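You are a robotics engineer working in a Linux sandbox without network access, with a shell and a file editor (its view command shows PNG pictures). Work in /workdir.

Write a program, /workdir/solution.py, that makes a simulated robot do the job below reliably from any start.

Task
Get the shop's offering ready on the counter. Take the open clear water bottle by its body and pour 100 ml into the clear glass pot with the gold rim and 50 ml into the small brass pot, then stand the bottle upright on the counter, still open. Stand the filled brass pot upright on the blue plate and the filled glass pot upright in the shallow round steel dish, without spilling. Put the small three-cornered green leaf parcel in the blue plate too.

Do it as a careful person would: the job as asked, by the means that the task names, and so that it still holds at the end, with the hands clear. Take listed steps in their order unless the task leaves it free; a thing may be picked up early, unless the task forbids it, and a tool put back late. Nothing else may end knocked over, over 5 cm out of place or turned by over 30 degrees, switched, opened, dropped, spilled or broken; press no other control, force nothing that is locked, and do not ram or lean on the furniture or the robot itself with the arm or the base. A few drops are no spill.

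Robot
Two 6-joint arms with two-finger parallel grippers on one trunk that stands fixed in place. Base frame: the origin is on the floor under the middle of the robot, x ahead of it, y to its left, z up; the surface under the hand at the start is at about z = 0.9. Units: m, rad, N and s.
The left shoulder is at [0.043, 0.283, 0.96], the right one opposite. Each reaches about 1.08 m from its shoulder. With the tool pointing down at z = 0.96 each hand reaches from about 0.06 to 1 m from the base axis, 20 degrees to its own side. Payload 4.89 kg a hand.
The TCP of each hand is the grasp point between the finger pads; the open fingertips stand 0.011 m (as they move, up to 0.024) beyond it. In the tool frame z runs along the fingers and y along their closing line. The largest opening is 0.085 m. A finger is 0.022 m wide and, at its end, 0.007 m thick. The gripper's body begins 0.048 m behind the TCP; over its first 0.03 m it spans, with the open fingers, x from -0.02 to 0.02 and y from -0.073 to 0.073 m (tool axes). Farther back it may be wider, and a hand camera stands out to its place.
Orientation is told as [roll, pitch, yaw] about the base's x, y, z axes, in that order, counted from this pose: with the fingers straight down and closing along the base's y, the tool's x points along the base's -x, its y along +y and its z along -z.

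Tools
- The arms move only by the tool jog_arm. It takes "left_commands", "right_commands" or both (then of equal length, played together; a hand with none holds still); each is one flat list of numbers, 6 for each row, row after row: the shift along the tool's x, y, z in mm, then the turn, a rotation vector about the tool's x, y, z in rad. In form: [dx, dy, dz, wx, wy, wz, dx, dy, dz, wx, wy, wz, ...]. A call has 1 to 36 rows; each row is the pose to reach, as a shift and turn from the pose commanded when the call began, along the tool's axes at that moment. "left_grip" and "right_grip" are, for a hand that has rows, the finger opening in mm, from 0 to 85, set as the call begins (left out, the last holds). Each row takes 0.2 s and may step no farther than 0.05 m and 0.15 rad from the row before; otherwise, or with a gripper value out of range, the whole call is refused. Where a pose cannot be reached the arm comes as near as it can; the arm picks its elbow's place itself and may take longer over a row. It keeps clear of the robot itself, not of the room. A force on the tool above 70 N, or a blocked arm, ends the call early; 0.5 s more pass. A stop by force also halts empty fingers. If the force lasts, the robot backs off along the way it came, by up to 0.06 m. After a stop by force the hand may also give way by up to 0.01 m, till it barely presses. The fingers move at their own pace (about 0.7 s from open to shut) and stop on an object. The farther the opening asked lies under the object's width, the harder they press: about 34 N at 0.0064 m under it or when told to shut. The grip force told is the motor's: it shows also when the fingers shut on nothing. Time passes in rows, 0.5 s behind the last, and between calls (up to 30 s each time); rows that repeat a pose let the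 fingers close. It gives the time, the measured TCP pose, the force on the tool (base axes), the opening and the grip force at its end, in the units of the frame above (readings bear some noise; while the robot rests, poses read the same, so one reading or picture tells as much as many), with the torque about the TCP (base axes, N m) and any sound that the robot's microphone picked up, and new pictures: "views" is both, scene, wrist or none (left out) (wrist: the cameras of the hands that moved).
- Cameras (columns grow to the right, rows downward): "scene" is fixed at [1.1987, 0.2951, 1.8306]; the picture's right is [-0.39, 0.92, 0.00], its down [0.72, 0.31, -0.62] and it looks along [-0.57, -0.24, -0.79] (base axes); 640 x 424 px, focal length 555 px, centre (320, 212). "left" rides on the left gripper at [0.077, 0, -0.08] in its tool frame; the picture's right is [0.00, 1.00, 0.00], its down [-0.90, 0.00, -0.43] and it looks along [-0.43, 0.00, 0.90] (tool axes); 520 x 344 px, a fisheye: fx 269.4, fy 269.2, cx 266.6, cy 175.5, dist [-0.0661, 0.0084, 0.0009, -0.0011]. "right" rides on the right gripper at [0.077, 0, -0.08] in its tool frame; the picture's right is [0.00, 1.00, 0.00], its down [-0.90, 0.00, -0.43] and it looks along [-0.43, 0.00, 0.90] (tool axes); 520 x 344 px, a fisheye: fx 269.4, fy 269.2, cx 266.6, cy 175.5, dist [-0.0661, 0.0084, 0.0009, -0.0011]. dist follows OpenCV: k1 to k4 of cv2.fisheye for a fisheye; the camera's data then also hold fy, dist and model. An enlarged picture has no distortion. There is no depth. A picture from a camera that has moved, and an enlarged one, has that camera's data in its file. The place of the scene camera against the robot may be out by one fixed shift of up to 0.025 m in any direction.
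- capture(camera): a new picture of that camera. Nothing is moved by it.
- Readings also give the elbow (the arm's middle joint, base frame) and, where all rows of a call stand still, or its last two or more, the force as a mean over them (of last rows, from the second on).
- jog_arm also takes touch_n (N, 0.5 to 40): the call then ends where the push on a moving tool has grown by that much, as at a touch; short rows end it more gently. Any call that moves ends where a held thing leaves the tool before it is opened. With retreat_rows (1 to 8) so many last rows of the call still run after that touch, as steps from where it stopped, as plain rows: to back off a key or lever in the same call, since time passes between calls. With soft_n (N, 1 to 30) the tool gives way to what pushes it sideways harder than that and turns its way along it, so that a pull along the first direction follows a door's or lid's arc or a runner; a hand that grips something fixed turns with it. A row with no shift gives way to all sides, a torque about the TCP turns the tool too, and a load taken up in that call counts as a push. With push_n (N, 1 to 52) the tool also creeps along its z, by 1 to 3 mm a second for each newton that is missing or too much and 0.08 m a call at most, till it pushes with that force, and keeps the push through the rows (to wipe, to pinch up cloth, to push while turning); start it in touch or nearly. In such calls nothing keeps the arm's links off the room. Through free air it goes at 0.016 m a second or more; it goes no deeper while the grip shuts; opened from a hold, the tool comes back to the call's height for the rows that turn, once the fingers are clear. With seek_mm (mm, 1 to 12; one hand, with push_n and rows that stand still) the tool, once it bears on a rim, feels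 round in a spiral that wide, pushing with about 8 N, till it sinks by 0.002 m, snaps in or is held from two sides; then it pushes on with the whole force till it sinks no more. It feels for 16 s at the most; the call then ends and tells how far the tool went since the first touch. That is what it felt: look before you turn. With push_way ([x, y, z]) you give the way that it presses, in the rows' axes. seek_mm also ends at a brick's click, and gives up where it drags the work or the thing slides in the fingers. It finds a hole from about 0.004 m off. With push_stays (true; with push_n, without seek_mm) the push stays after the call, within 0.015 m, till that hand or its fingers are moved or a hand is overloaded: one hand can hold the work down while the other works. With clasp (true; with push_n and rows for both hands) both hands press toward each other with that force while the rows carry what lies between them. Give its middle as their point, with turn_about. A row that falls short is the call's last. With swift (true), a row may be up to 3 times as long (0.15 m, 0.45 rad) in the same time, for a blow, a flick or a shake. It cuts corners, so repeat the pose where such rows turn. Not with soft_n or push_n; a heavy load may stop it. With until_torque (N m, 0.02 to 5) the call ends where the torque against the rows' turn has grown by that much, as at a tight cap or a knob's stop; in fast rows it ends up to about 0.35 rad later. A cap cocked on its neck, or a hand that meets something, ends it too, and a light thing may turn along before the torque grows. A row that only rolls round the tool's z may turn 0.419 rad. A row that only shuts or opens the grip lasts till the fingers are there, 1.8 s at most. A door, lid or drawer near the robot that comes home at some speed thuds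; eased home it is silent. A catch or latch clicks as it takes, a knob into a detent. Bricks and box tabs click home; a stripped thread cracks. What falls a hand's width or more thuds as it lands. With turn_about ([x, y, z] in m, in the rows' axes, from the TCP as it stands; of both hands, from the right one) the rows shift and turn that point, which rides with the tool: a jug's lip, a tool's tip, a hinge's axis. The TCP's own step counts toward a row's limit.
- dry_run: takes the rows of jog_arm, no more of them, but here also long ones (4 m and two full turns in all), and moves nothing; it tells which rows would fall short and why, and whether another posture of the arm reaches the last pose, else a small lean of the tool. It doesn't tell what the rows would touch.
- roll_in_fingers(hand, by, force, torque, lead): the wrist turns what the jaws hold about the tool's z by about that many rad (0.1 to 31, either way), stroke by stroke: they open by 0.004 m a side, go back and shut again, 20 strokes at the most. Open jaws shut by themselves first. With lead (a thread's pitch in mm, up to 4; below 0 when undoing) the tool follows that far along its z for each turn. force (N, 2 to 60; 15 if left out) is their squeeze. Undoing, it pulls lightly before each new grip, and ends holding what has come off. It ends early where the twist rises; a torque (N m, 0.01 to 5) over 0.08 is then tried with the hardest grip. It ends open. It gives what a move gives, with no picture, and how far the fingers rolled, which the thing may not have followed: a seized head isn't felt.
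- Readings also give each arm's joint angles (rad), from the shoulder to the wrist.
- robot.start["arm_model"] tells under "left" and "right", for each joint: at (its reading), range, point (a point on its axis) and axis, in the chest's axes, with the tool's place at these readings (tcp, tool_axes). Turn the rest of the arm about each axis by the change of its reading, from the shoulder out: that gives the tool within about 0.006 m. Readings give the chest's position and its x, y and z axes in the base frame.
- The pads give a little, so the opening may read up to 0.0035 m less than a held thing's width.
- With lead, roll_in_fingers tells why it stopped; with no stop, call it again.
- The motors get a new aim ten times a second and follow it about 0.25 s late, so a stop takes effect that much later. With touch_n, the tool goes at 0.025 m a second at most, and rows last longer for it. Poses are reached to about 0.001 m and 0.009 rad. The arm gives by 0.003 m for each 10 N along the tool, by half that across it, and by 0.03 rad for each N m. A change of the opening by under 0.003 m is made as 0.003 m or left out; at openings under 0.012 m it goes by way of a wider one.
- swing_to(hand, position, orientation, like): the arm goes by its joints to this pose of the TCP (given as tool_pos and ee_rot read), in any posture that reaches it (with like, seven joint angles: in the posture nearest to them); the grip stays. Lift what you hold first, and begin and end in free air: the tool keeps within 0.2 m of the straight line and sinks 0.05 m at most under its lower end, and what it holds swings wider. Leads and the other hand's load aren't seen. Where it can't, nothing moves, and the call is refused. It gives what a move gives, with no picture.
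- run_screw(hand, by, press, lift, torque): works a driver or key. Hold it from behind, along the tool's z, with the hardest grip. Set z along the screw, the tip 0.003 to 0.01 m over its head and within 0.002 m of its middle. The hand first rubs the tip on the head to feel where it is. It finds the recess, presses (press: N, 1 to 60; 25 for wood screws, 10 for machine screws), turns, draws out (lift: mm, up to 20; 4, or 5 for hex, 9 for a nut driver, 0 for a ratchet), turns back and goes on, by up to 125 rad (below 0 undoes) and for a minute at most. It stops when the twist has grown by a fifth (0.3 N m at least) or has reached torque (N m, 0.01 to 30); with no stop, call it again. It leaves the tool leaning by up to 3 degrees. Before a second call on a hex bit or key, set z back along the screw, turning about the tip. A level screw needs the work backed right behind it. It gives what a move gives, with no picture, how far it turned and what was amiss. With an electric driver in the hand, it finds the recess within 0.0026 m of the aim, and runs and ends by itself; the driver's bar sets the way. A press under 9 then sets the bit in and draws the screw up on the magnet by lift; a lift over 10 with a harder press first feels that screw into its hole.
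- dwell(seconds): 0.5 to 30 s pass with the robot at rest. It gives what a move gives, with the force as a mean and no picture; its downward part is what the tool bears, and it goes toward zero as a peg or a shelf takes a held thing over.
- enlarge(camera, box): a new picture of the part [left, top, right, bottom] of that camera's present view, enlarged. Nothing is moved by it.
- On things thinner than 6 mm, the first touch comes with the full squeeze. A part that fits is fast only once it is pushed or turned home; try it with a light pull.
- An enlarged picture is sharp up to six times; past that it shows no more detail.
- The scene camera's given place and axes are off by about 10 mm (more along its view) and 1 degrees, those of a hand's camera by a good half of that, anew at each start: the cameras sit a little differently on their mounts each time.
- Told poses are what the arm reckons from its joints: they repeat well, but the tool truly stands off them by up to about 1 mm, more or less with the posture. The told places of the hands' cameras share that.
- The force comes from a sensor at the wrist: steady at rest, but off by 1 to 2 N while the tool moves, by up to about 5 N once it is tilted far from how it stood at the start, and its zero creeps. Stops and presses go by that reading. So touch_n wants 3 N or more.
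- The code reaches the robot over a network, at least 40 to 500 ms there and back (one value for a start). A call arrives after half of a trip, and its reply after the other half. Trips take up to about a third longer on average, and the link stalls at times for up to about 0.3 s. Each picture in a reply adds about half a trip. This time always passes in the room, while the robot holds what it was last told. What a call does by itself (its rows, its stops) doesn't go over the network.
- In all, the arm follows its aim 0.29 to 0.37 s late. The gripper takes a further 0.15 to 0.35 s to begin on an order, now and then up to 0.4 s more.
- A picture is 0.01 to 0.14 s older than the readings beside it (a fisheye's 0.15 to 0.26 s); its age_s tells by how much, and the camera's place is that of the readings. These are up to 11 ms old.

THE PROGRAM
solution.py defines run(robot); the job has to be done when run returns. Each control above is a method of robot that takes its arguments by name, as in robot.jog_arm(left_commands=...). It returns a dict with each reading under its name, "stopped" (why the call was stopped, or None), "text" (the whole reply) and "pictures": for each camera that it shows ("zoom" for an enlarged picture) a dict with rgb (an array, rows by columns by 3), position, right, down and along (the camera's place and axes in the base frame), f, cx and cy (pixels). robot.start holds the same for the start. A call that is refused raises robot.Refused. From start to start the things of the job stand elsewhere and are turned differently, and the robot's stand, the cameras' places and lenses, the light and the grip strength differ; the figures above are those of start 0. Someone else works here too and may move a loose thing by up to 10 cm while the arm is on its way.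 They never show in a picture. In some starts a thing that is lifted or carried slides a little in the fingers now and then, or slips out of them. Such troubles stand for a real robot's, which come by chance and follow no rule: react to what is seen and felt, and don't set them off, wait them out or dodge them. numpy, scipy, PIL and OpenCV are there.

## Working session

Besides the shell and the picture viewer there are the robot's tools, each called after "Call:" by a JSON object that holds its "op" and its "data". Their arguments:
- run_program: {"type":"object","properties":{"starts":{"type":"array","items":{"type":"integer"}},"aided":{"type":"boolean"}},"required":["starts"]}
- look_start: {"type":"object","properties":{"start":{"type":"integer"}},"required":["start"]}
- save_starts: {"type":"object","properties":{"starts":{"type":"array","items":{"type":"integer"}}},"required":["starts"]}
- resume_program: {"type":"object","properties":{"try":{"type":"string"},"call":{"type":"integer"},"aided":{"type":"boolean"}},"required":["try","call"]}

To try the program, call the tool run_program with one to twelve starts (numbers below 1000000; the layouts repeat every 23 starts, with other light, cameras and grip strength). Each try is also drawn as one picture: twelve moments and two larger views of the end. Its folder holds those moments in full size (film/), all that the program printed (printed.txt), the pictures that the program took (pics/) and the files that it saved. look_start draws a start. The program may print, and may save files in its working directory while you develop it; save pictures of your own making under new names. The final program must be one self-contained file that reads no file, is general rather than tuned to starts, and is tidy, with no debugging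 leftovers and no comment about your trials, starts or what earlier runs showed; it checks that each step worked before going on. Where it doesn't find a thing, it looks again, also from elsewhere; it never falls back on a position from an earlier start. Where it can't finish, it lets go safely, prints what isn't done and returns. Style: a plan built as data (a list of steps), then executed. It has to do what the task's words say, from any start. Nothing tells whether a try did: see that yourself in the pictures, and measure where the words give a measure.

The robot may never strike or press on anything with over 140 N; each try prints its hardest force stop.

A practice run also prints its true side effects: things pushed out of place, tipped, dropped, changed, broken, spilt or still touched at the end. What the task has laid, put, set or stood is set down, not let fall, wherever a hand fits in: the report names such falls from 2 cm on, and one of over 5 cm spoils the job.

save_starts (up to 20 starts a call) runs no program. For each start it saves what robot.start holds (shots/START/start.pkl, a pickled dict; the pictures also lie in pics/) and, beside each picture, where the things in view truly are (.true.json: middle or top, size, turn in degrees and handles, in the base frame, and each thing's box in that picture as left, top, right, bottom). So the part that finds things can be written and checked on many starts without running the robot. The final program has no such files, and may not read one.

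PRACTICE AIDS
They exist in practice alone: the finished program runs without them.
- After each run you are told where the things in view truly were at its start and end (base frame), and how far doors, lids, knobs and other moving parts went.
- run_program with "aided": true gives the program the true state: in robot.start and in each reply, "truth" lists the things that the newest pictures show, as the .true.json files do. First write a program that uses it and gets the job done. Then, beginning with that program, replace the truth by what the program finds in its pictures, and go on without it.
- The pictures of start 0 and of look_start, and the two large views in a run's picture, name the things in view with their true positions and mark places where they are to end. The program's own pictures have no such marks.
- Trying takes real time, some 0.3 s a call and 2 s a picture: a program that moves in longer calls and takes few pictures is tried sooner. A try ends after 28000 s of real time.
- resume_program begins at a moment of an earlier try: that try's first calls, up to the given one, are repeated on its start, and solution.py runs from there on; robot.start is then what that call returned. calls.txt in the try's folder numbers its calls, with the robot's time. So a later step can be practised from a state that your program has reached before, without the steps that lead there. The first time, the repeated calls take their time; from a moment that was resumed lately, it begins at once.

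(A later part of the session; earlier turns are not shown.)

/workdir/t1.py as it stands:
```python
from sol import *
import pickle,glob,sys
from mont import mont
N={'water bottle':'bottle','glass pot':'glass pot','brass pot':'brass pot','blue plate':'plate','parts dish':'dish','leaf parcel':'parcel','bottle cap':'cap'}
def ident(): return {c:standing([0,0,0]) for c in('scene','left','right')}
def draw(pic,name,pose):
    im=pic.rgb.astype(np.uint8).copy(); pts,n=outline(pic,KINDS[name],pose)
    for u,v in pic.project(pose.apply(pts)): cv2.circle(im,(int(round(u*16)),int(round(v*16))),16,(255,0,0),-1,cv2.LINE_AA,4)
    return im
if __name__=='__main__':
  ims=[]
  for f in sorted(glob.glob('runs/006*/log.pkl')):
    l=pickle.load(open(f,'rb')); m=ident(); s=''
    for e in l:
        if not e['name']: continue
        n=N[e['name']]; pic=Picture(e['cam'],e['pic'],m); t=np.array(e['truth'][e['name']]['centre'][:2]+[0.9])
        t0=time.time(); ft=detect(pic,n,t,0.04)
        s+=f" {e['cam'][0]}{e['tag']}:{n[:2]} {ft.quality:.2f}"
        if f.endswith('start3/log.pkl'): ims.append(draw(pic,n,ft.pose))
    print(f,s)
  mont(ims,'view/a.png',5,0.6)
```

```bash
cd /workdir && cat src/g_planner.py x_debug.py
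```

```text
# ---------------------------------------------------------------------------------------------
# Planning
# ---------------------------------------------------------------------------------------------

CARRY = 0.014           # things are carried this high, so that one that slips is not harmed
BOTTLE_DIP = np.radians(22)
BOTTLE_HOLD = Pose(GRIPS["bottle"].height * UP - 0.004 * X, tool_axes(0.0, BOTTLE_DIP)).inverse()
BOTTLE_APPROACH = 0.085
HOVER = 0.055
BEARINGS = np.arange(24) * np.pi / 12
NO_WAY = 1e3            # the cost of what cannot be done


def rest_pose(side):
    return Pose(np.array([0.40, 0.42 * SIDES[side], 1.30]), TOOL_DOWN)


def top_hold(name, yaw):
    """The pose of a thing in a hand that took it from above, turned by `yaw` against it."""
    return Pose(GRIPS[name].height * UP, tool_axes(yaw)).inverse()


def sampled(poses):
    """Poses along the straight ways from one pose to the next."""
    samples = [poses[0]]
    for start, goal in zip(poses, poses[1:]):
        distance, angle = start.gap(goal)
        count = int(max(distance / 0.02, angle / 0.1)) + 1
        samples += start.toward(goal, np.arange(1, count + 1) / count)
    return samples


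def segment_gap(point, start, end):
    share = np.clip((point - start) @ (end - start) / (length(end - start) ** 2 + 1e-9), 0, 1)
    return length(start + share * (end - start) - point)


class Stance(namedtuple("Stance", "bearing roll rise")):
    """A way to pour: where to, with which turn of the bottle in itself, and how much higher."""

    def bottle(self, rim, tilt):
        """The bottle's pose at a tilt. It stays low while its lip comes over the rim."""
        axes = turn(self.bearing * UP) @ turn(tilt * Y)
        short = 0.008 + 0.12 * (1 - np.sin(np.pi / 2 * min(tilt / 1.1, 1)))
        over_foot = CARRY + MOUTH_Z * np.cos(tilt) + 0.021 * np.sin(tilt)
        over_finger = (0.009 + (MOUTH_Z - GRIPS["bottle"].height - 0.018) * np.cos(tilt)
                       + (0.074 * abs(np.sin(self.roll)) - LIP[0]) * np.sin(tilt))
        lip = rim - short * heading(self.bearing)
        lip[2] = max(rim[2] + 0.017, COUNTER_Z + max(over_foot, over_finger))
        lip[2] += self.rise * min(tilt / 1.1, 1)
        return Pose(lip - axes @ LIP, axes @ turn(self.roll * UP))


class Planner:
    """Chooses poses and ways that keep the arms and their loads clear of everything."""

    def __init__(self, hands, eyes):
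        self.hands, self.eyes, self.places = hands, eyes, eyes.places
        self.far_edge = WORK_AREA[1]    # beyond this, the counter may bear unknown things
        self.outline = None             # of what is surely the counter
        self.whim = 0.0                 # added at random to the costs, to get other plans
        self.random = np.random.default_rng(2)

    def other(self, hand):
        return next(other for other in self.hands.values() if other is not hand)

    def room(self, hand, poses, opening=None, load=None, ignore=(), avoid=None):
        """At each pose, the least gap to anything (below 0 if out of reach), and the strain."""
        joints, spheres = hand.model(poses, opening, load)
        margins = np.minimum(joints - JOINT_LOW, JOINT_HIGH - joints)
        x, y, z, radii = np.moveaxis(spheres, -1, 0)
        gaps = [np.hypot(x - MAST[0], y - MAST[1]) - 0.07 - radii,
                2 * (z - radii - COUNTER_Z)[:, PAD_SPHERES:ARM_SPHERES] + 0.005]
        for name, place in self.places.items():
            if name not in ignore:
                kind = KINDS[name]
                gaps.append(outside(np.hypot(x - place.p[0], y - place.p[1]) - kind.radius,
                                    z - place.p[2] - kind.height) - radii)
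        if avoid is not None:
            gaps.append(sphere_gaps(spheres, avoid)[:, None] - 0.02)
        gap = np.min([part.min(1) for part in gaps], 0)
        unknown = (outside(self.far_edge - x, z - COUNTER_Z - 0.11) - radii).min(1)
        strain = 2 * ramp(unknown, 0.02, -0.04) + np.sum(ramp(margins, 0.3, 0.0) ** 2, 1)
        return np.where(margins.min(1) > 0, gap, -1.0), np.nan_to_num(strain)

    def costs(self, hand, options, **situation):
        """The cost of each option, which is a list of poses; all lists are equally long."""
        gap, strain = self.room(hand, [pose for poses in options for pose in poses], **situation)
        gap, strain = gap.reshape(len(options), -1).min(1), strain.reshape(len(options), -1).max(1)
        return (3 * ramp(gap, 0.035, 0.0) ** 2 + strain + NO_WAY * (gap < 0.002)
                + self.whim * self.random.random(len(options)))

    def route(self, hand, goal, ignore=()):
        """The corners of the best way to a pose, or None."""
        start = hand.pose
        situation = dict(ignore=ignore, avoid=self.other(hand).spheres())
        needed = np.clip(self.room(hand, [start, goal], **situation)[0].min() - 0.002, -0.02, 0.006)
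        middle = start.toward(goal, [0.5])[0]
        distance = length(goal.p - start.p)
        aside = unit(np.cross(UP, goal.p - start.p))
        ways = [] if hand.held else [(distance, [goal])]
        for lift, swing in product((0, 0.03, 0.07, 0.12, 0.2, 0.3), (0, 0.1, -0.1, 0.2, -0.2)):
            z = max(start.p[2], goal.p[2]) + lift
            corners = [start, *([middle.shifted(swing * aside)] if swing else []), goal]
            ways.append((distance + 0.05 + (16 if hand.held else 2) * lift + 2 * abs(swing),
                         [corner.at_height(z) for corner in corners] + [goal]))
        best, least = None, NO_WAY
        for cost, corners in sorted(ways, key=lambda way: way[0]):
            if cost >= least:
                break
            gap, strain = self.room(hand, sampled([start] + corners), **situation)
            cost += 3 * ramp(gap.min(), 0.035, 0.0) ** 2 + strain.max()
            if cost < least and gap.min() >= needed and hand.can_follow(corners):
                best, least = corners, cost
        return best

    def lookout(self, hand, sights, avoid):
        """Poses from which a hand's camera sees the points of each (points, spheres), best first."""
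        points = np.concatenate([points for points, _ in sights])
        centre = (points.min(0) + points.max(0)) / 2
        scene = unit(self.eyes.view("scene").pose.p - centre)
        poses, costs = [], []
        for bearing, dip, distance in product(BEARINGS, (0.4, 0.6, 0.9), (0.36, 0.48, 0.6)):
            ray = np.cos(dip) * heading(bearing) - np.sin(dip) * UP
            axes = tool_axes(bearing, dip + 0.25)
            pose = Pose(centre - distance * ray - axes @ self.eyes.rides[hand.side].p, axes)
            poses.append(pose)
            costs.append(2 * distance + 1.5 * dip + abs(ray @ scene)
                         + 0.5 * length(pose.p - hand.pose.p) + 4 * ramp(pose.p[2], 1.12, 1.0))
        costs = costs + self.costs(hand, [[pose] for pose in poses], avoid=avoid)
        for i in np.flatnonzero(costs < NO_WAY):
            view, own = self.eyes.view(hand.side, poses[i]), hand.spheres([poses[i]])
            costs[i] += sum(4 * (1 - seen_share(view, points, np.r_[spheres, own]))
                            for points, spheres in sights)
        return [poses[i] for i in np.argsort(costs)[:4] if costs[i] < NO_WAY]

    def bottle_grasp(self, hand):
        """Cost and bearing of the best way to take the bottle."""
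        grasps = [standing(self.places["bottle"].p, bearing) @ BOTTLE_HOLD.inverse()
                  for bearing in BEARINGS]
        options = [[grasp.shifted(-share * BOTTLE_APPROACH * heading(bearing))
                    for share in (0, 0.5, 1)] for grasp, bearing in zip(grasps, BEARINGS)]
        costs = self.costs(hand, options, opening=OPEN, ignore=["bottle"]) + self.awkward(hand, grasps)
        return costs.min(), BEARINGS[costs.argmin()]

    def awkward(self, hand, poses):
        """A small cost for pointing the tool elsewhere than away from the shoulder."""
        shoulder = RIGHT_BASE * [1, -SIDES[hand.side], 1]
        return np.array([0.3 * wrapped(azimuth(pose.R @ [-1, 0, 1]) - azimuth(pose.p - shoulder)) ** 2
                         + length(pose.p - shoulder) for pose in poses])

    def stance(self, hand, hold, pot, volume, amount):
        """Cost and stance of the best way to pour.

        Best is the bottle lying on one finger, where its weight cannot turn it between the pads.
        """
        rim, grip = self.places[pot].apply(KINDS[pot].height * UP), hold.inverse()
        first, last = brim_tilt(volume), brim_tilt(volume - amount - 90)
        rolls = np.radians([90, -90, 82, -82, 70, -70])
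        stances = [Stance(*values) for values in product(BEARINGS, rolls, (0.0, 0.008, 0.018))]
        options = [[stance.bottle(rim, tilt) @ grip for tilt in (0, 0.5, 1.0, first - 0.08, last)]
                   for stance in stances]
        costs = self.costs(hand, options, opening=GRIPS["bottle"].width, load=("bottle", hold),
                           ignore=["bottle", pot])
        costs += [15 * np.cos(stance.roll) + 80 * stance.rise for stance in stances]
        costs += self.awkward(hand, [poses[0] for poses in options])
        return costs.min(), stances[costs.argmin()]

    def mark_counter(self):
        """Take the part of the counter that the things span for free of other things."""
        feet = np.concatenate([place.apply(circle(KINDS[name].radius / 2, 0, 12))
                               for name, place in self.places.items() if name != "parcel"])
        self.outline = cv2.convexHull(feet[:, :2].astype(np.float32))
        self.far_edge = max(place.p[0] for place in self.places.values()) + 0.04

    def bottle_spot(self, hand, ways):
        """Cost and pose of the best place to stand the bottle, far from the ways still to go."""
        spots = [spot for spot in level_grid(WORK_AREA, COUNTER_Z)[::12, ::12].reshape(-1, 3)
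                 if cv2.pointPolygonTest(self.outline, tuple(spot[:2]), True) > 0.02]
        spots.append(hand.origin.p)
        yaw = azimuth(hand.load.R @ X)
        poses = [standing(spot, yaw + change) for spot in spots for change in (0, 0.5, -0.5, 1, -1)]
        grasps = [pose @ hand.hold.inverse() for pose in poses]
        costs = self.costs(hand, [[grasp] for grasp in grasps], opening=OPEN)
        costs += self.costs(hand, [[grasp.shifted(-BOTTLE_APPROACH * pose.R @ X)] for grasp, pose
                                   in zip(grasps, poses)], opening=OPEN, load=(None, None))
        costs += [sum(8 * ramp(segment_gap(pose.p, *way), 0.24, 0.08) ** 2 for way in ways)
                  + 2 * length(grasp.p - hand.pose.p) for grasp, pose in zip(grasps, poses)]
        costs += self.awkward(hand, grasps)
        return costs.min(), poses[costs.argmin()]

    def seats(self, name, vessel):
        """The poses that a thing may take in the plate or the dish, each with a cost."""
        centre = self.places[vessel].at_height(FLOOR_Z).p
        if vessel == "dish":
            offsets = [np.zeros(3)]
        elif name == "parcel":
            offsets = [off * heading(way) for off in (0.03, 0.04, 0.05) for way in BEARINGS]
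        else:
            offsets = 0.036 * heading(BEARINGS[::2])
        seats = [standing(centre + offset, yaw) for offset in offsets for yaw in BEARINGS]
        if name != "parcel":
            return seats, np.zeros(len(seats))
        spans = [length(seat.apply(KINDS[name].hull[:3]) - centre).max() for seat in seats]
        return seats, 3 * ramp(np.array(spans), 0.06, 0.1)

    def seat(self, hand, name, hold, vessel):
        """Cost and pose of the best place for a thing that is held from above."""
        seats, costs = self.seats(name, vessel)
        tools = [seat @ hold.inverse() for seat in seats]
        costs += self.costs(hand, [[tool, tool.shifted(HOVER * UP)] for tool in tools],
                            opening=GRIPS[name].opening, load=(name, hold), ignore=[name, vessel])
        costs += self.awkward(hand, tools)
        return costs.min(), seats[costs.argmin()]

    def top_grasp(self, hand, name):
        """Cost and hold of the best way to take a thing from above."""
        holds = [top_hold(name, yaw) for yaw in ((0, np.pi) if name == "parcel" else BEARINGS)]
        grasps = [self.places[name] @ hold.inverse() for hold in holds]
        beneath = [vessel for vessel in ("plate", "dish") if self.lies_in(name, vessel)]
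        costs = self.costs(hand, [[grasp, grasp.shifted(HOVER * UP)] for grasp in grasps],
                           opening=GRIPS[name].opening, ignore=[name, *beneath])
        costs += self.awkward(hand, grasps)
        return costs.min(), holds[costs.argmin()]

    def lies_in(self, name, vessel, within=None):
        gap = length((self.places[name].p - self.places[vessel].p)[:2])
        return gap < (within or KINDS[vessel].radius)


# ---- development wrapper (not part of the final program) ----
import pickle, traceback, time as _time
TRUE = {'water bottle':'bottle','glass pot':'glass pot','brass pot':'brass pot','blue plate':'plate','parts dish':'dish','leaf parcel':'parcel','bottle cap':'cap'}
LOG = []; JOB = []; LINES = []
def say(*a):
    LINES.append(f"{JOB[0].link.time:6.1f} " + ' '.join(str(x) for x in a))
def truth(name):
    for t in JOB[0].link.readings.get('truth') or []:
        if TRUE.get(t['name']) == name: return t
def wrap(cls, name, after):
    f = getattr(cls, name)
    def g(self, *a, **k):
        r = f(self, *a, **k); after(self, r, *a, **k); return r
    setattr(cls, name, g)
def _call(self, r, control, **a):
    LOG.append(('call', control, a, dict(r)))
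    if control == 'dry_run' and 'every row' not in r['text']: say('DRY', r['text'][:230].replace('\n', ' | '))
    elif r.get('stopped') and 'touch_n' not in a: say('STOP', r['stopped'])
wrap(Link, 'call', _call)
_detect = detect; FIT = []
def detect(picture, name, near, reach):
    fit = _detect(picture, name, near, reach); FIT[:] = [picture, fit]; return fit
def _sight(self, r, camera, name, place, **k):
    picture, fit = FIT
    say('  see', name, camera, f'q{fit.quality:.2f}', (1e3 * (fit.pose.p - place)).round().astype(int), '' if r else 'REJECT', f'#{sum(e[0]=="call" for e in LOG)}')
    LOG.append(('sight', name, camera, fit.quality, r is not None, tuple(fit.pose), tuple(picture.mounts[camera])))
wrap(Eyes, 'sight', _sight)
wrap(Eyes, 'confirm', lambda s, r, name: r or say('UNCONFIRMED', name))
def _record(self, r, name, *a):
    t = truth(name)
    if t and name != 'parcel': say('  at', name, 'err', np.round(1e3 * (self.places[name].p[:2] - t['centre'][:2]), 1))
wrap(Eyes, 'record', _record)
wrap(Eyes, 'search', lambda s, r, names, area=None: say('SEARCH', names, 'missing', r))
def _hold(self, r, hand):
    LOG.append(('hold', tuple(hand.hold))); d = BOTTLE_HOLD.inverse() @ hand.hold; t = truth('bottle'); b = hand.pose @ hand.hold
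    say('  hold turn', np.degrees(turn_vector(d.R))[1].round(2), 'ring', (1e3 * (d.apply([0, 0, .267]) - [0, 0, .267])).round(1), 'w', hand.opening, *(('err', (1e3 * (b.apply([0, 0, .1415]) - t['centre'])).round(1), round(np.degrees(np.arccos(min(1, b.R[2, 2]))), 1), t['tilt']) if t else ()))
wrap(Eyes, 'check_hold', _hold)
_ring = match_ring
def match_ring(picture, guesses):
    r = _ring(picture, guesses); say('  ring', picture.camera, round(r[1], 2), r[0].round(4), f'#{sum(e[0]=="call" for e in LOG)}'); return r
_level = water_level
def water_level(picture, bottle):
    r = _level(picture, bottle); say('  level', picture.camera, np.round(r, 4), round(upright_volume(r[0]), 1), f'#{sum(e[0]=="call" for e in LOG)}'); LOG.append(('level', picture.camera, r, tuple(bottle), tuple(picture.mounts[picture.camera]))); return r
wrap(Eyes, 'volume', lambda s, r, *a: (say('VOLUME', r), LOG.append(('volume', r))))
wrap(Meter, '__init__', lambda s, r, *a: LOG.append(('meter', a)))
_weigh, _turn = Meter.weigh, Meter.turn
def weigh(self, t, f, tilt):
    _weigh(self, t, f, tilt); LOG.append(('weigh', t, f)); say(f'  weigh {f:.2f} {np.degrees(tilt):.2f} poured {self.poured.mean():.1f}+-{self.poured.std():.1f} excess {self.volume.mean()-tilted_volume(self.tilt,0.):.0f}+-{self.volume.std():.0f}')
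def mturn(self, start, seconds, tilt):
    _turn(self, start, seconds, tilt)
    if len(self.poured) > 500: LOG.append(('turn', start, seconds, tilt)); say(f'  turn {np.degrees(tilt):.2f} poured {self.poured.mean():.1f}+-{self.poured.std():.1f}')
Meter.weigh, Meter.turn = weigh, mturn
wrap(Job, 'face', lambda s, r, hand, pot, amount: say('STANCE', hand.side, pot, np.degrees(r[:2]).round(0), r.rise))
wrap(Job, 'seize', lambda s, r, hand, name, hold: say('SEIZED', hand.side, name, hand.opening, hand.reading('grip_force')))
wrap(Hand, 'lower', lambda s, r, depth: say('  lower', r, s.pose.p.round(4)))
wrap(Planner, 'route', lambda s, r, hand, goal, **k: say('  route', hand.side, goal.p.round(2), r and (len(r), round(max(c.p[2] for c in r), 3))))
wrap(Job, '__init__', lambda s, r, robot: JOB.append(s))
_carry = carry_out
def carry_out(job, step):
    say('STEP', step.title); r = _carry(job, step); say('POURED', job.poured) if 'pour' in step.title else 0
    return r and step.title != globals().get('LAST')
_print = print
def print(*a): say('PRINT', *a); _print(*a)
_run = run
def run(robot):
    t0 = _time.time(), _time.process_time()
    try: _run(robot); say('REAL', round(_time.time() - t0[0]), 'CPU', round(_time.process_time() - t0[1]), 'PICS', sum(bool(e[0] == 'call' and e[3].get('pictures')) for e in LOG))
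    except Exception: say(traceback.format_exc()); _print('CRASH', traceback.format_exc()[-400:])
    for e in LOG:
        if e[0] == 'call' and e[3].get('pictures'):
            e[3]['pictures'] = {c: {**d, 'rgb': cv2.imencode('.jpg', np.asarray(d['rgb'])[..., ::-1], [1, 96, cv2.IMWRITE_JPEG_SAMPLING_FACTOR, cv2.IMWRITE_JPEG_SAMPLING_FACTOR_444])[1]} for c, d in e[3]['pictures'].items()}
    open('log.txt', 'w').write('\n'.join(LINES) + '\n'); pickle.dump(LOG, open('log.pkl', 'wb'))
```

```bash
cd /workdir && cat src/c_vision.py src/f_eyes.py
```

```text
# ---------------------------------------------------------------------------------------------
# Pictures
# ---------------------------------------------------------------------------------------------

WORK_AREA = (0.34, 0.90, -0.78, 0.78)       # x and y limits of the search
GRID = 0.002
Fit = namedtuple("Fit", "pose quality")


class Picture:
    """A picture with its camera; `mounts` holds each camera's correction of its told pose."""

    def __init__(self, camera, data, mounts):
        self.camera, self.data, self.mounts = camera, data, mounts
        self.rgb = np.asarray(data["rgb"], np.float32)
        axes = np.array([data["right"], data["down"], data["along"]], float).T
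        self.told = Pose(np.array(data["position"], float), Rotation.from_matrix(axes).as_matrix())
        self.tints = {}

    @property
    def pose(self):
        return self.told @ self.mounts[self.camera]

    def project(self, points):
        """Pixel indices (column, row) of points in the base frame."""
        data = self.data
        local = self.pose.inverse().apply(points)
        if data.get("model") == "fisheye":
            off = np.maximum(length(local[..., :2]), 1e-9)
            angle = np.minimum(np.arctan2(off, local[..., 2]), 1.4)
            scale = angle * np.polyval([*data["dist"][::-1], 1.0], angle ** 2) / off
        else:
            scale = 1 / np.maximum(local[..., 2], 1e-3)
        focal = np.array([data["f"], data.get("fy", data["f"])])
        return local[..., :2] * scale[..., None] * focal + [data["cx"] - 0.5, data["cy"] - 0.5]

    def shows(self, points, border=2):
        pixels = self.project(points)
        size = np.array(self.rgb.shape[1::-1])
        return np.all((pixels >= border) & (pixels <= size - 1 - border), -1)

    def pixels_per_metre(self, point):
        steps = self.project(point + 1e-3 * np.eye(3)) - self.project(point)
        return np.linalg.norm(steps, 2) * 1e3

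    def tint(self, kind):
        """How well each pixel has the colour of a kind, from 0 to 1."""
        if kind.tint not in self.tints:
            hue, saturation, value = cv2.split(cv2.cvtColor(
                cv2.GaussianBlur(self.rgb, (0, 0), 0.6), cv2.COLOR_RGB2HSV))
            wanted, tolerance, least = kind.tint
            off = np.abs((hue - wanted + 180) % 360 - 180)
            self.tints[kind.tint] = (ramp(off, 1.5 * tolerance, 0.75 * tolerance)
                                     * ramp(saturation, 0.5 * least, 1.25 * least)
                                     * ramp(value, 10, 22)).astype(np.float32)
        return self.tints[kind.tint]


def sample(image, pixels):
    pixels = pixels.astype(np.float32)
    return cv2.remap(image, pixels[..., 0], pixels[..., 1], cv2.INTER_LINEAR,
                     borderMode=cv2.BORDER_REPLICATE)


def level_grid(area, z):
    xs, ys = np.arange(area[0], area[1], GRID), np.arange(area[2], area[3], GRID)
    return np.stack(np.broadcast_arrays(xs[:, None], ys[None, :], z), -1)


def ring_mean(image, inner, outer, order=0):
    """Mean over a ring round each grid cell; order 2 keeps the radial part of a direction field."""
    reach = int(outer / GRID) + 1
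    x, y = np.mgrid[-reach:reach + 1, -reach:reach + 1] * GRID
    ring = (np.hypot(x, y) >= inner) & (np.hypot(x, y) <= outer)
    kernel = ring * np.exp(-1j * order * np.arctan2(y, x)) / ring.sum()
    mean = cv2.filter2D(np.real(image).astype(np.float32), -1, kernel.real)
    if order:
        mean -= cv2.filter2D(np.imag(image).astype(np.float32), -1, kernel.imag)
    return mean


def likeness(picture, name, grid):
    """How much each cell of a level grid looks like the middle of a thing's mark."""
    kind = KINDS[name]
    radius = kind.mark[0]
    pixels, shown = picture.project(grid), picture.shows(grid)
    blur = 0.4 * GRID * picture.pixels_per_metre(grid.mean((0, 1)))

    def flat(image):
        return sample(cv2.GaussianBlur(image, (0, 0), blur), pixels)

    if kind.tint is None:
        slope_x, slope_y = np.gradient(np.log(flat(picture.rgb.mean(2)) + 20))
        slope = (slope_x + 1j * slope_y) * shown
        edges = slope ** 2 / (np.abs(slope) ** 2 + 0.04 ** 2)
        plate = flat(picture.tint(KINDS["plate"]))
        return (ring_mean(edges, radius - 0.008, radius + 0.002, 2)
                - ring_mean(plate, radius, radius + 0.02))
    tint = flat(picture.tint(kind)) * shown
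    if kind.band:
        half = max(kind.band, 0.002)
        return (ring_mean(tint, radius - half, radius + half) - ring_mean(tint, 0, 0.55 * radius)
                - ring_mean(tint, radius + 2.5 * half, radius + 5 * half))
    inner = 0.65 * radius if name == "plate" else 0.0
    outer = 1.15 * radius if name == "plate" else kind.radius + 0.004
    return ring_mean(tint, inner, 0.95 * radius) - ring_mean(tint, outer, outer + 0.015)


def candidates(pictures, name, area, foot_z=COUNTER_Z, slack=0.0, count=3):
    """Likely places of a thing, best first; the pictures may disagree by `slack`."""
    kind = KINDS[name]
    grid = level_grid(np.add(area, (kind.radius + 0.02) * np.array([-1, 1, -1, 1])),
                      foot_z + kind.mark[1])
    scores = [np.maximum(likeness(picture, name, grid), 0) for picture in pictures]
    spread = 2 * int(slack / GRID) + 1
    total = np.mean([maximum_filter(score, spread) + 0.2 * score for score in scores], 0)
    total *= np.all((grid[..., :2] >= area[::2]) & (grid[..., :2] <= area[1::2]), -1)
    places = []
    while len(places) < count and total.max() > 0.04:
        best = grid.reshape(-1, 3)[total.argmax()]
        places.append(best - kind.middle)
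        total[length(grid - best) < kind.mark[0] + 2 * slack] = 0
    return places


def outline(picture, kind, pose):
    """Points of a thing's outline, in its own frame, and their outward normals in the picture."""
    if kind.band:
        middle = circle(*kind.mark, 60)
        sight = middle - pose.inverse().apply(picture.pose.p)
        radial = unit(middle * [1, 1, 0])
        across = unit(np.cross(np.cross(UP, radial), sight))
        across *= np.sign(np.sum(across * radial, -1))[:, None]
        outward = np.concatenate([across, -across])
        points = np.concatenate([middle, middle]) + kind.band * outward
        ahead = picture.project(pose.apply(points + 1e-4 * outward))
        return points, unit(ahead - picture.project(pose.apply(points)))
    pixels = picture.project(pose.apply(kind.hull))
    corners = cv2.convexHull(pixels.astype(np.float32), returnPoints=False).ravel()
    points, normals = [], []
    for a, b in zip(corners, np.roll(corners, -1)):
        start, side = kind.hull[a], kind.hull[b] - kind.hull[a]
        along = unit(pixels[b] - pixels[a])
        if kind.round:
            shares = [0.5] if length(side) < 0.2 * kind.radius else []
        else:
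            shares = np.arange(0.003, length(side) - 0.002, 0.003) / length(side)
        points += [start + share * side for share in shares]
        normals += [[along[1], -along[0]]] * len(shares)
    return np.reshape(points, (-1, 3)), np.reshape(normals, (-1, 2))


def edge_offsets(picture, kind, pixels, normals, reach):
    """Along each normal: how far off the thing's edge is (pixels), and how plain it is (0 to 1)."""
    steps = np.arange(-np.ceil(reach) - 4, np.ceil(reach) + 4.1, 0.5)
    lines = pixels[:, None] + steps[None, :, None] * normals[:, None]
    colours = sample(cv2.GaussianBlur(picture.rgb, (0, 0), 0.7), lines)
    contrast = length(gaussian_filter1d(colours, 2, axis=1, order=1))
    if kind.tint is None:
        plain = ramp(contrast, 0, 8)
    else:
        plain = -7.5 * gaussian_filter1d(sample(picture.tint(kind), lines), 3, axis=1, order=1)
    rows = np.arange(len(pixels))
    best = np.argmax(plain * ramp(np.abs(steps), 2.5 * reach, 0) * (np.abs(steps) <= reach), 1)
    weights = contrast ** 4 * (np.abs(steps - steps[best, None]) <= 2) + 1e-9
    return weights @ steps / weights.sum(1), np.clip(plain[rows, best], 0, 1)


def fit_outline(picture, kind, guess, reaches=(8, 4, 2, 1, 1)):
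    """Move a thing until its outline lies on the picture's edges; reaches are in millimetres."""
    pose, quality = guess, 0.0
    scale = picture.pixels_per_metre(guess.apply(kind.middle))
    ray = unit(guess.apply(kind.middle) - picture.pose.p)
    aside = unit(np.cross(ray, picture.pose.R @ Y))
    ways = np.array([aside, np.cross(ray, aside), ray])
    free = np.array([True, True, kind.range_error < 0.1, not kind.round])

    def moved(change):
        full = np.zeros(4)
        full[free] = change
        return Pose(pose.p + full[:3] @ ways, turn(20 * full[3] * UP) @ pose.R)

    for reach in reaches:
        points, normals = outline(picture, kind, pose)
        shown = picture.shows(pose.apply(points))
        if shown.sum() < 12:
            return Fit(pose, 0.0)
        points, normals = points[shown], normals[shown]
        pixels = picture.project(pose.apply(points))
        offsets, plain = edge_offsets(picture, kind, pixels, normals, max(reach * scale / 1e3, 2.5))
        edges = pixels + offsets[:, None] * normals

        def misses(change):
            return np.sum((picture.project(moved(change).apply(points)) - edges) * normals, -1)

        change = least_squares(lambda c: np.r_[misses(c) * plain, c * 30], np.zeros(free.sum()),
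                               loss="cauchy", f_scale=max(0.15 * reach * scale / 1e3, 0.7),
                               x_scale=1e-3, max_nfev=15).x
        close = np.abs(misses(change)) < max(0.0007 * scale, 1.2)
        quality = np.sum(close & (plain > 0.3)) / len(shown)
        pose = moved(change)
    return Fit(pose, quality)


def parcel_yaws(picture, place):
    """The parcel's three likeliest turns, by how its faces cover the green in the picture."""
    kind = KINDS["parcel"]
    tint = picture.tint(kind)
    poses, covers = [], []
    for yaw in np.arange(24) * np.pi / 12:
        pose = standing(place, yaw)
        pose = pose.shifted(-pose.R @ kind.hull[:3].mean(0))
        mask = np.zeros_like(tint)
        corners = picture.project(pose.apply(kind.hull)).astype(np.int32)
        cv2.fillConvexPoly(mask, cv2.convexHull(corners), 1.0)
        poses.append(pose)
        covers.append(np.sum(mask * (tint - 0.5)))
    return [poses[i] for i in np.argsort(covers)[::-1][:3]]


def detect(picture, name, near, reach):
    """The best fit of an upright thing within `reach` of a place in an enlarged picture."""
    area = (near[0] - reach, near[0] + reach, near[1] - reach, near[1] + reach)
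    fits = [Fit(standing(near), 0.0)]
    for place in candidates([picture], name, area, near[2], count=2):
        guesses = parcel_yaws(picture, place) if name == "parcel" else [standing(place)]
        fits += [fit_outline(picture, KINDS[name], guess) for guess in guesses]
    return max(fits, key=lambda fit: fit.quality)



def match_ring(picture, guesses):
    """The middle of the bottle's ring and how plain it is, from guesses at the bottle's pose."""
    kind = KINDS["bottle"]
    scale = picture.pixels_per_metre(guesses[0].apply(kind.middle))
    fine, coarse = (cv2.GaussianBlur(picture.tint(kind), (0, 0), blur * scale)
                    for blur in (0.001, 0.004))

    def best(rings):
        scores = sample(fine - coarse, picture.project(rings)).mean(1)
        return rings[scores.argmax()], scores.max()

    ring, _ = best(np.array([guess.apply(circle(*kind.mark, 32)) for guess in guesses]))
    steps = np.arange(-16, 17) * 0.00025
    shifts = np.array(list(product(steps, steps, [0.0]))) @ picture.pose.R.T
    ring, quality = best(ring + shifts[:, None])
    return ring.mean(0), quality



# ---------------------------------------------------------------------------------------------
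# Looking
# ---------------------------------------------------------------------------------------------

CAMERAS = ("scene", "left", "right")
MOUNT_ERRORS = np.repeat([[0.014, 0.012], [0.006, 0.007], [0.006, 0.007]], 3, 1)    # m, rad
BEARING_ERROR = 0.0006
NUDGE = 0.13            # how far round about a thing is sought that has left its place

# A thing's mark as one camera saw it: `point` is in the camera's frame, `axes` in the base frame.
Sighting = namedtuple("Sighting", "camera told point range_error axes")


@dataclass
class Landmark:
    """The mark of a thing for as long as it stays in one place."""
    point: np.ndarray
    sightings: list = field(default_factory=list)


def miss_function(sightings):
    """A function of mounts and points: how far these miss the sightings, in standard errors."""
    cameras = [CAMERAS.index(sighting.camera) for sighting in sightings]
    eyes = np.array([sighting.told.p for sighting in sightings])
    axes = np.array([sighting.told.R for sighting in sightings])
    seen = np.array([sighting.point for sighting in sightings])
    errors = np.array([sighting.range_error for sighting in sightings]) * length(seen)
    rays = unit(seen)

    def misses(mounts, points):
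        turns = Rotation.from_rotvec(mounts[:, 3:]).as_matrix()[cameras]
        local = np.einsum("nij,ni->nj", axes, points - eyes) - mounts[cameras, :3]
        off = np.einsum("nij,ni->nj", turns, local) - seen
        beyond = np.sum(off * rays, -1)
        return np.c_[(off - beyond[:, None] * rays) / BEARING_ERROR, beyond / errors]

    return misses


def seen_share(view, points, spheres):
    """The share of the points that a camera shows past the spheres."""
    eye = view.pose.p
    spheres = spheres[length(spheres[:, :3] - eye) > spheres[:, 3]]
    rays, centres = points - eye, spheres[:, :3] - eye
    shares = np.clip(rays @ centres.T / length(rays)[:, None] ** 2, 0, 1)
    clear = np.all(length(shares[..., None] * rays[:, None] - centres) > spheres[:, 3], 1)
    return np.mean(clear & view.shows(points, border=6))


def mark_points(name, pose):
    return pose.apply(circle(*KINDS[name].mark, 16))


def slid(hold, angle, slide):
    """The bottle's pose in the tool after it has turned between the pads and slid along itself."""
    return Pose(np.zeros(3), turn(angle * Y)) @ hold @ standing(slide * UP)


def shore_points(bottle, level):
    return bottle.apply(circle(BORE[0], level, 16))


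class Eyes:
    """Finds the things, keeps their places, and calibrates the cameras by them."""

    def __init__(self, link, hands):
        self.link, self.hands = link, hands
        self.corrections = np.zeros((3, 6))
        self.mounts = {camera: standing(np.zeros(3)) for camera in CAMERAS}
        pictures = link.readings["pictures"]
        self.first = {camera: Picture(camera, pictures[camera], self.mounts) for camera in CAMERAS}
        self.rides = {side: hands[side].pose.inverse() @ self.first[side].told for side in hands}
        self.tolerance = 0.03       # a thing seen farther than this from its place has moved
        self.landmarks = []
        self.current = {}           # the landmark of each thing that stands where it was seen
        self.places = {}            # the pose of each thing that is not held

    def view(self, camera, tool=None):
        """A camera as it stands now, or at another pose of its hand; the pixels are old."""
        view = copy(self.first[camera])
        if camera in self.hands:
            view.told = (tool or self.hands[camera].pose) @ self.rides[camera]
        return view

    def capture(self, camera):
        reply = self.link.call("capture", camera=camera)
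        return Picture(camera, reply["pictures"][camera], self.mounts)

    def enlarge(self, camera, centre, radius):
        view = self.view(camera)
        half = max(radius * view.pixels_per_metre(centre), 36)
        half *= np.array([1.5 if camera == "scene" else 1.0, 1.0])
        middle = view.project(centre)
        box = np.r_[np.maximum(middle - half, 0), np.minimum(middle + half, view.rgb.shape[1::-1])]
        reply = self.link.call("enlarge", camera=camera, box=[int(side) for side in box])
        return Picture(camera, reply["pictures"]["zoom"], self.mounts)

    def blockers(self, on_bottle=False, but=None):
        """Spheres over what may hide a thing; the bottle does not hide itself."""
        spheres = [hand.spheres(loaded=not on_bottle) for hand in self.hands.values() if hand is not but]
        if "bottle" in self.places and not on_bottle:
            spheres.append(thing_spheres("bottle", self.places["bottle"]))
        return np.concatenate(spheres)

    def cameras_for(self, points, on_bottle=False, least=0.6):
        """The cameras that have the points in plain view, the best one first."""
        spheres = self.blockers(on_bottle)
        views = {camera: self.view(camera) for camera in CAMERAS}
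        shares = {camera: seen_share(view, points, spheres) for camera, view in views.items()
                  if unit(view.pose.p - points[0])[2] > (0.1 if on_bottle else 0.35)}
        return sorted((camera for camera in shares if shares[camera] >= least), key=lambda camera:
                      length(views[camera].pose.p - points[0]) / shares[camera] ** 4)

    def sight(self, camera, name, place, least_quality=None):
        """Look closely for a thing at a place; gives the sighting and its mark's place, or None."""
        kind = KINDS[name]
        reach = 0.012 + self.tolerance
        picture = self.enlarge(camera, place + kind.middle, kind.radius + reach + 0.005)
        fit = detect(picture, name, place, reach)
        eye, mark = picture.pose.p, fit.pose.apply(kind.middle)
        point = eye + (mark - eye) * (place[2] + kind.mark[1] - eye[2]) / (mark - eye)[2]
        slack = 2 * self.tolerance + 4 * kind.range_error * length(point - eye)
        if (fit.quality < (least_quality or kind.least_quality) or length(mark - point) > slack
                or length(point - place - kind.middle) > 0.06):
            return None
        seen = picture.pose.inverse().apply(mark)
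        return Sighting(camera, picture.told, seen, kind.range_error, fit.pose.R), point

    def confirm(self, name):
        """Whether a thing, which may be hidden in part, is still at its place."""
        place = self.places[name]
        for camera in self.cameras_for(mark_points(name, place), name == "bottle", least=0.25):
            found = self.sight(camera, name, place.p, least_quality=0.3)
            if found and length(found[1] - place.apply(KINDS[name].middle)) < 0.006:
                return True
        return False

    def look(self, name, place=None, most=2):
        """Look at a thing's place with up to `most` cameras; tells whether it was seen there."""
        place = self.places[name].p if place is None else place
        found = []
        for camera in self.cameras_for(mark_points(name, standing(place)), name == "bottle"):
            if len(found) < most:
                found += filter(None, [self.sight(camera, name, place)])
        if found:
            self.record(name, [sighting for sighting, _ in found], found[0][1])
        return bool(found)

    def search(self, names, area=None):
        """Seek things in new pictures, in an area or round their places; gives those not found."""
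        pictures = [self.capture(camera) for camera in CAMERAS]
        missing = []
        for name in names:
            x, y, z = self.places[name].p if name in self.places else (0, 0, COUNTER_Z)
            within = area or (x - NUDGE, x + NUDGE, y - NUDGE, y + NUDGE)
            places = candidates(pictures, name, within, z, slack=self.tolerance / 3, count=4)
            if not any(self.look(name, place, most=3) for place in places if self.vacant(name, place)):
                missing.append(name)
        return missing

    def vacant(self, name, place):
        """Whether a place is not taken by another thing that could pass for this one."""
        double = {"dish": "plate", "glass pot": "brass pot", "brass pot": "glass pot"}.get(name)
        return double not in self.places or length(self.places[double].p - place) > 0.04

    def record(self, name, sightings, point):
        landmark = self.current.get(name)
        staying = []
        if landmark:
            misses = miss_function(sightings)(self.corrections, landmark.point)
            staying = [sighting for sighting, miss in zip(sightings, misses)
                       if length(miss[:3]) * BEARING_ERROR < self.tolerance]
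        if not staying:
            landmark = self.current[name] = Landmark(point)
            self.landmarks.append(landmark)
        sightings = staying or sightings
        landmark.sightings += [new for new in sightings if all(
            length(new.told.p - old.told.p) > 0.01 for old in landmark.sightings)]
        self.places[name] = Pose(point, sightings[0].axes)
        self.calibrate()

    def calibrate(self):
        """Fit the cameras' mounts and the landmarks' places to all the sightings."""
        owners = [i for i, landmark in enumerate(self.landmarks) for _ in landmark.sightings]
        misses = miss_function([s for landmark in self.landmarks for s in landmark.sightings])
        points = np.array([landmark.point for landmark in self.landmarks])

        def unpack(values):
            return values[:18].reshape(3, 6), np.c_[values[18:].reshape(-1, 2), points[:, 2]]

        def residuals(values):
            corrections, marks = unpack(values)
            return np.r_[misses(corrections, marks[owners]).ravel(),
                         (corrections / MOUNT_ERRORS).ravel()]

        start = np.r_[self.corrections.ravel(), points[:, :2].ravel()]
        self.corrections, points = unpack(least_squares(
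            residuals, start, loss="soft_l1", f_scale=1.5, x_scale=1e-3, max_nfev=12).x)
        for camera, correction in zip(CAMERAS, self.corrections):
            self.mounts[camera] = Pose(correction[:3], turn(correction[3:]))
        for landmark, point in zip(self.landmarks, points):
            landmark.point = point
        for name, landmark in self.current.items():
            self.places[name] = Pose(landmark.point - KINDS[name].middle, self.places[name].R)

    def forget(self, name, place=None):
        """A thing has been picked up, or let go at about `place`."""
        self.current.pop(name, None)
        self.places.pop(name, None)
        if place:
            self.places[name] = place

    def sight_ring(self, camera, hand):
        """Find the ring on the neck of the held bottle, which may have turned or slid."""
        tool = hand.pose
        picture = self.enlarge(camera, (tool @ hand.hold).apply(KINDS["bottle"].middle), 0.06)
        guesses = [tool @ slid(hand.hold, angle, slide) for angle, slide
                   in product(np.arange(-0.27, 0.27, 0.009), np.arange(-6, 5) * 0.002)]
        centre, quality = match_ring(picture, guesses)
        seen = picture.pose.inverse().apply(centre)
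        return Sighting(camera, picture.told, seen, 1.0, None) if quality > 0.22 else None

    def check_hold(self, hand):
        """Measure anew how the bottle sits in the fingers."""
        tool, ring = hand.pose, KINDS["bottle"].middle
        cameras = self.cameras_for(mark_points("bottle", tool @ hand.hold), on_bottle=True)
        sightings = list(filter(None, (self.sight_ring(camera, hand) for camera in cameras)))
        if not sightings:
            raise Trouble("the neck of the held bottle is not to be seen")
        misses = miss_function(sightings)

        def residuals(values):
            point = (tool @ slid(hand.hold, *values)).apply(ring)
            return np.r_[misses(self.corrections, point).ravel(), values / [0.05, 0.004]]

        hand.hold = slid(hand.hold, *least_squares(residuals, np.zeros(2), x_scale=[0.01, 0.001]).x)

    def volume(self, bottle, expected=0.15):
        """Millilitres in the upright bottle by its water level, or None if that is not seen."""
        volumes, weights = [], []
        for camera in self.cameras_for(shore_points(bottle, expected), on_bottle=True, least=0.4):
            picture = self.enlarge(camera, bottle.apply(expected * UP), 0.07)
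            level, quality = water_level(picture, bottle)
            if quality > 0.42:
                steepness = unit(picture.pose.p - bottle.apply(level * UP))[2]
                volumes.append(upright_volume(level))
                weights.append((1 - steepness ** 2) ** 2)
        if not volumes or np.ptp(volumes) > 25:
            return None
        return float(np.average(volumes, weights=weights))
```

```bash
cd /workdir; cat t9.py; cat t19.py; cat ed.py; ls runs | tail -20
```

```text
from t1 import *
import json,time
class FakeRobot:
    class Refused(Exception): pass
    def __init__(s,st): s.start=st
    def dry_run(s,**k): return {'text':'every row is in reach'}
def setup(k):
    st=pickle.load(open(f'shots/{k}/start.pkl','rb')); link=Link(FakeRobot(st)); hands={s:Hand(link,s) for s in SIDES}; eyes=Eyes(link,hands); pl=Planner(hands,eyes)
    t=json.load(open(glob.glob(f'shots/{k}/pics/*scene.true.json')[0])); t=t['things'] if isinstance(t,dict) else t
    for x in t:
        if x['name'] in N: eyes.places[N[x['name']]]=standing(x['centre'][:2]+[.9],np.radians(x['yaw']) if 'parcel' in x['name'] else 0)
        if x['name']=='counter top': eyes.places['cap']=standing([x['top'][0]-.053,x['top'][1]-.1,.9])
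    pl.far_edge=max(p.p[0] for p in eyes.places.values())+.04
    return link,hands,eyes,pl
if __name__=='__main__':
  for k in range(23):
    link,hands,eyes,pl=setup(k); t0=time.time(); o=f'{k:2}'
    for s,h in hands.items():
        c,b=pl.bottle_grasp(h); o+=f' | {s[0]} g{c:5.1f} {np.degrees(wrapped(b)):4.0f}'
        for pot,V,a in(('glass pot',600,100),('brass pot',500,50)):
            c,st=pl.stance(h,BOTTLE_HOLD,pot,V,a); o+=f' {pot[0]}{c:5.1f} {np.degrees(wrapped(st.bearing)):4.0f},{np.degrees(st.roll):3.0f},{st.rise*1e3:2.0f}'
    print(o,round(time.time()-t0,1))
from t16 import *
def prep(ep):
    ev=ep['ev']; al=np.array([e[3] for e in ev]); ep['ag']=ag=np.linspace(al.min()-.01,al.max()+.01,30); ep['b']=tv(ag,0.); ep['f']=tv(ag,.005)
def sim(ep,off,rate,power,lag,lagb,dt=.05):
    ev=ep['ev']; T=[ev[0][1]-1]; A=[ev[0][3]]
    for k,e in enumerate(ev):
        if e[0]=='turn':
            fin=k+1==len(ev); nxt=e[3] if fin else ev[k+1][3]; l=lagb if fin else lag
            T+=[e[1]+l,e[1]+l+e[2]]; A+=[A[-1],nxt]
    ts=np.unique(np.r_[np.arange(T[0],T[-1],.1),np.concatenate([np.linspace(a,b,12) for a,b in zip(T[1::2],T[2::2])])]); a=np.interp((ts[1:]+ts[:-1])/2,T,A)
    brim=np.interp(a,ep['ag'],ep['b']); full=np.interp(a,ep['ag'],ep['f']); V=ep['before']+off; out=[V]
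    for b,f,d in zip(brim.tolist(),full.tolist(),np.diff(ts).tolist()):
        V-=d*rate*(max(V-b,0)/(f-b))**power; out.append(V)
    p=out[0]-np.array(out); res=[]; seg=[]
    for e in ev[1:]+[('turn',)]:
        if e[0]=='weigh': seg.append((e[1],e[2]/.00981-np.interp(e[1],ts,p)))
        elif seg:
            t,y=np.array(seg).T; seg=[]
            if len(t)>1:
                K=1.1**2*np.eye(len(t))+1.2*np.minimum.outer(t-t[0],t-t[0]); D=np.diff(np.eye(len(t)),axis=0)
                res+=list(np.linalg.solve(np.linalg.cholesky(D@K@D.T),D@y))
    return np.array(res),p[-1]
def getall(args):
    eps=[e for a in args for r in sorted(glob.glob(f'runs/{a}*/log.pkl')) for e in episodes(r) if e['before'] and e.get('after') and not (e['run']=='012_start5' and e['before']<370)]
    for e in eps: prep(e)
    return eps
if __name__=='__main__':
    eps=getall(sys.argv[1:]); runs=sorted({e['run'] for e in eps}); n=len(eps)
    def offs(x): return [x[5]+x[6]*(e['before']-480)/100+x[7+runs.index(e['run'])]+x[7+len(runs)+k] for k,e in enumerate(eps)]
    def res(x,show=False):
        o=[]
        for ep,off in zip(eps,offs(x)):
            r,p=sim(ep,off,*x[:4]); d=(ep['before']-ep['after'])*x[4]; o+=list(r)+[(p-d)/1.7]
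            if show: print(ep['run'],'V',round(ep['before']),'off',round(off),'model',round(p,1),'level',round(d,1),'chi',np.sqrt(np.mean(r**2)).round(1) if len(r) else '')
        return np.r_[o,(x[4]-1)/.03,x[7:7+len(runs)]/8,x[7+len(runs):]/4]
    x0=np.r_[11,1.5,.35,.35,1,-10,0,np.zeros(len(runs)+n)]
    r=least_squares(res,x0,loss='soft_l1',f_scale=2,x_scale=np.r_[1,.1,.1,.1,.02,[5]*(len(x0)-5)],max_nfev=25)
    print('rate,power,lag,lagback,scale,off,slope',r.x[:7].round(3),'+-',np.sqrt(np.diag(np.linalg.inv(r.jac.T@r.jac)))[:7].round(2),'runs',r.x[7:7+len(runs)].round(),'jitter',r.x[7+len(runs):].std().round(1),'cost',r.cost,len(r.fun)); res(r.x,True)
def sub(f,a,b,n=1):
    f='src/'+f if not f.startswith('x_') else f
    s=open(f).read(); assert s.count(a)>=1,(f,a); open(f,'w').write(s.replace(a,b) if n==0 else s.replace(a,b,n))
def between(f,a,b,new):
    f='src/'+f if not f.startswith('x_') else f
    s=open(f).read(); i=s.index(a); j=s.index(b,i+1) if b else len(s); open(f,'w').write(s[:i]+new+s[j:])
007_start23
007_start46
008_start0
008_start115
008_start138
008_start161
008_start23
008_start46
008_start69
008_start92
009_start23
010_start23
011_start0
011_start3
011_start46
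011_start69
012_start1
012_start2
012_start4
012_start5
```

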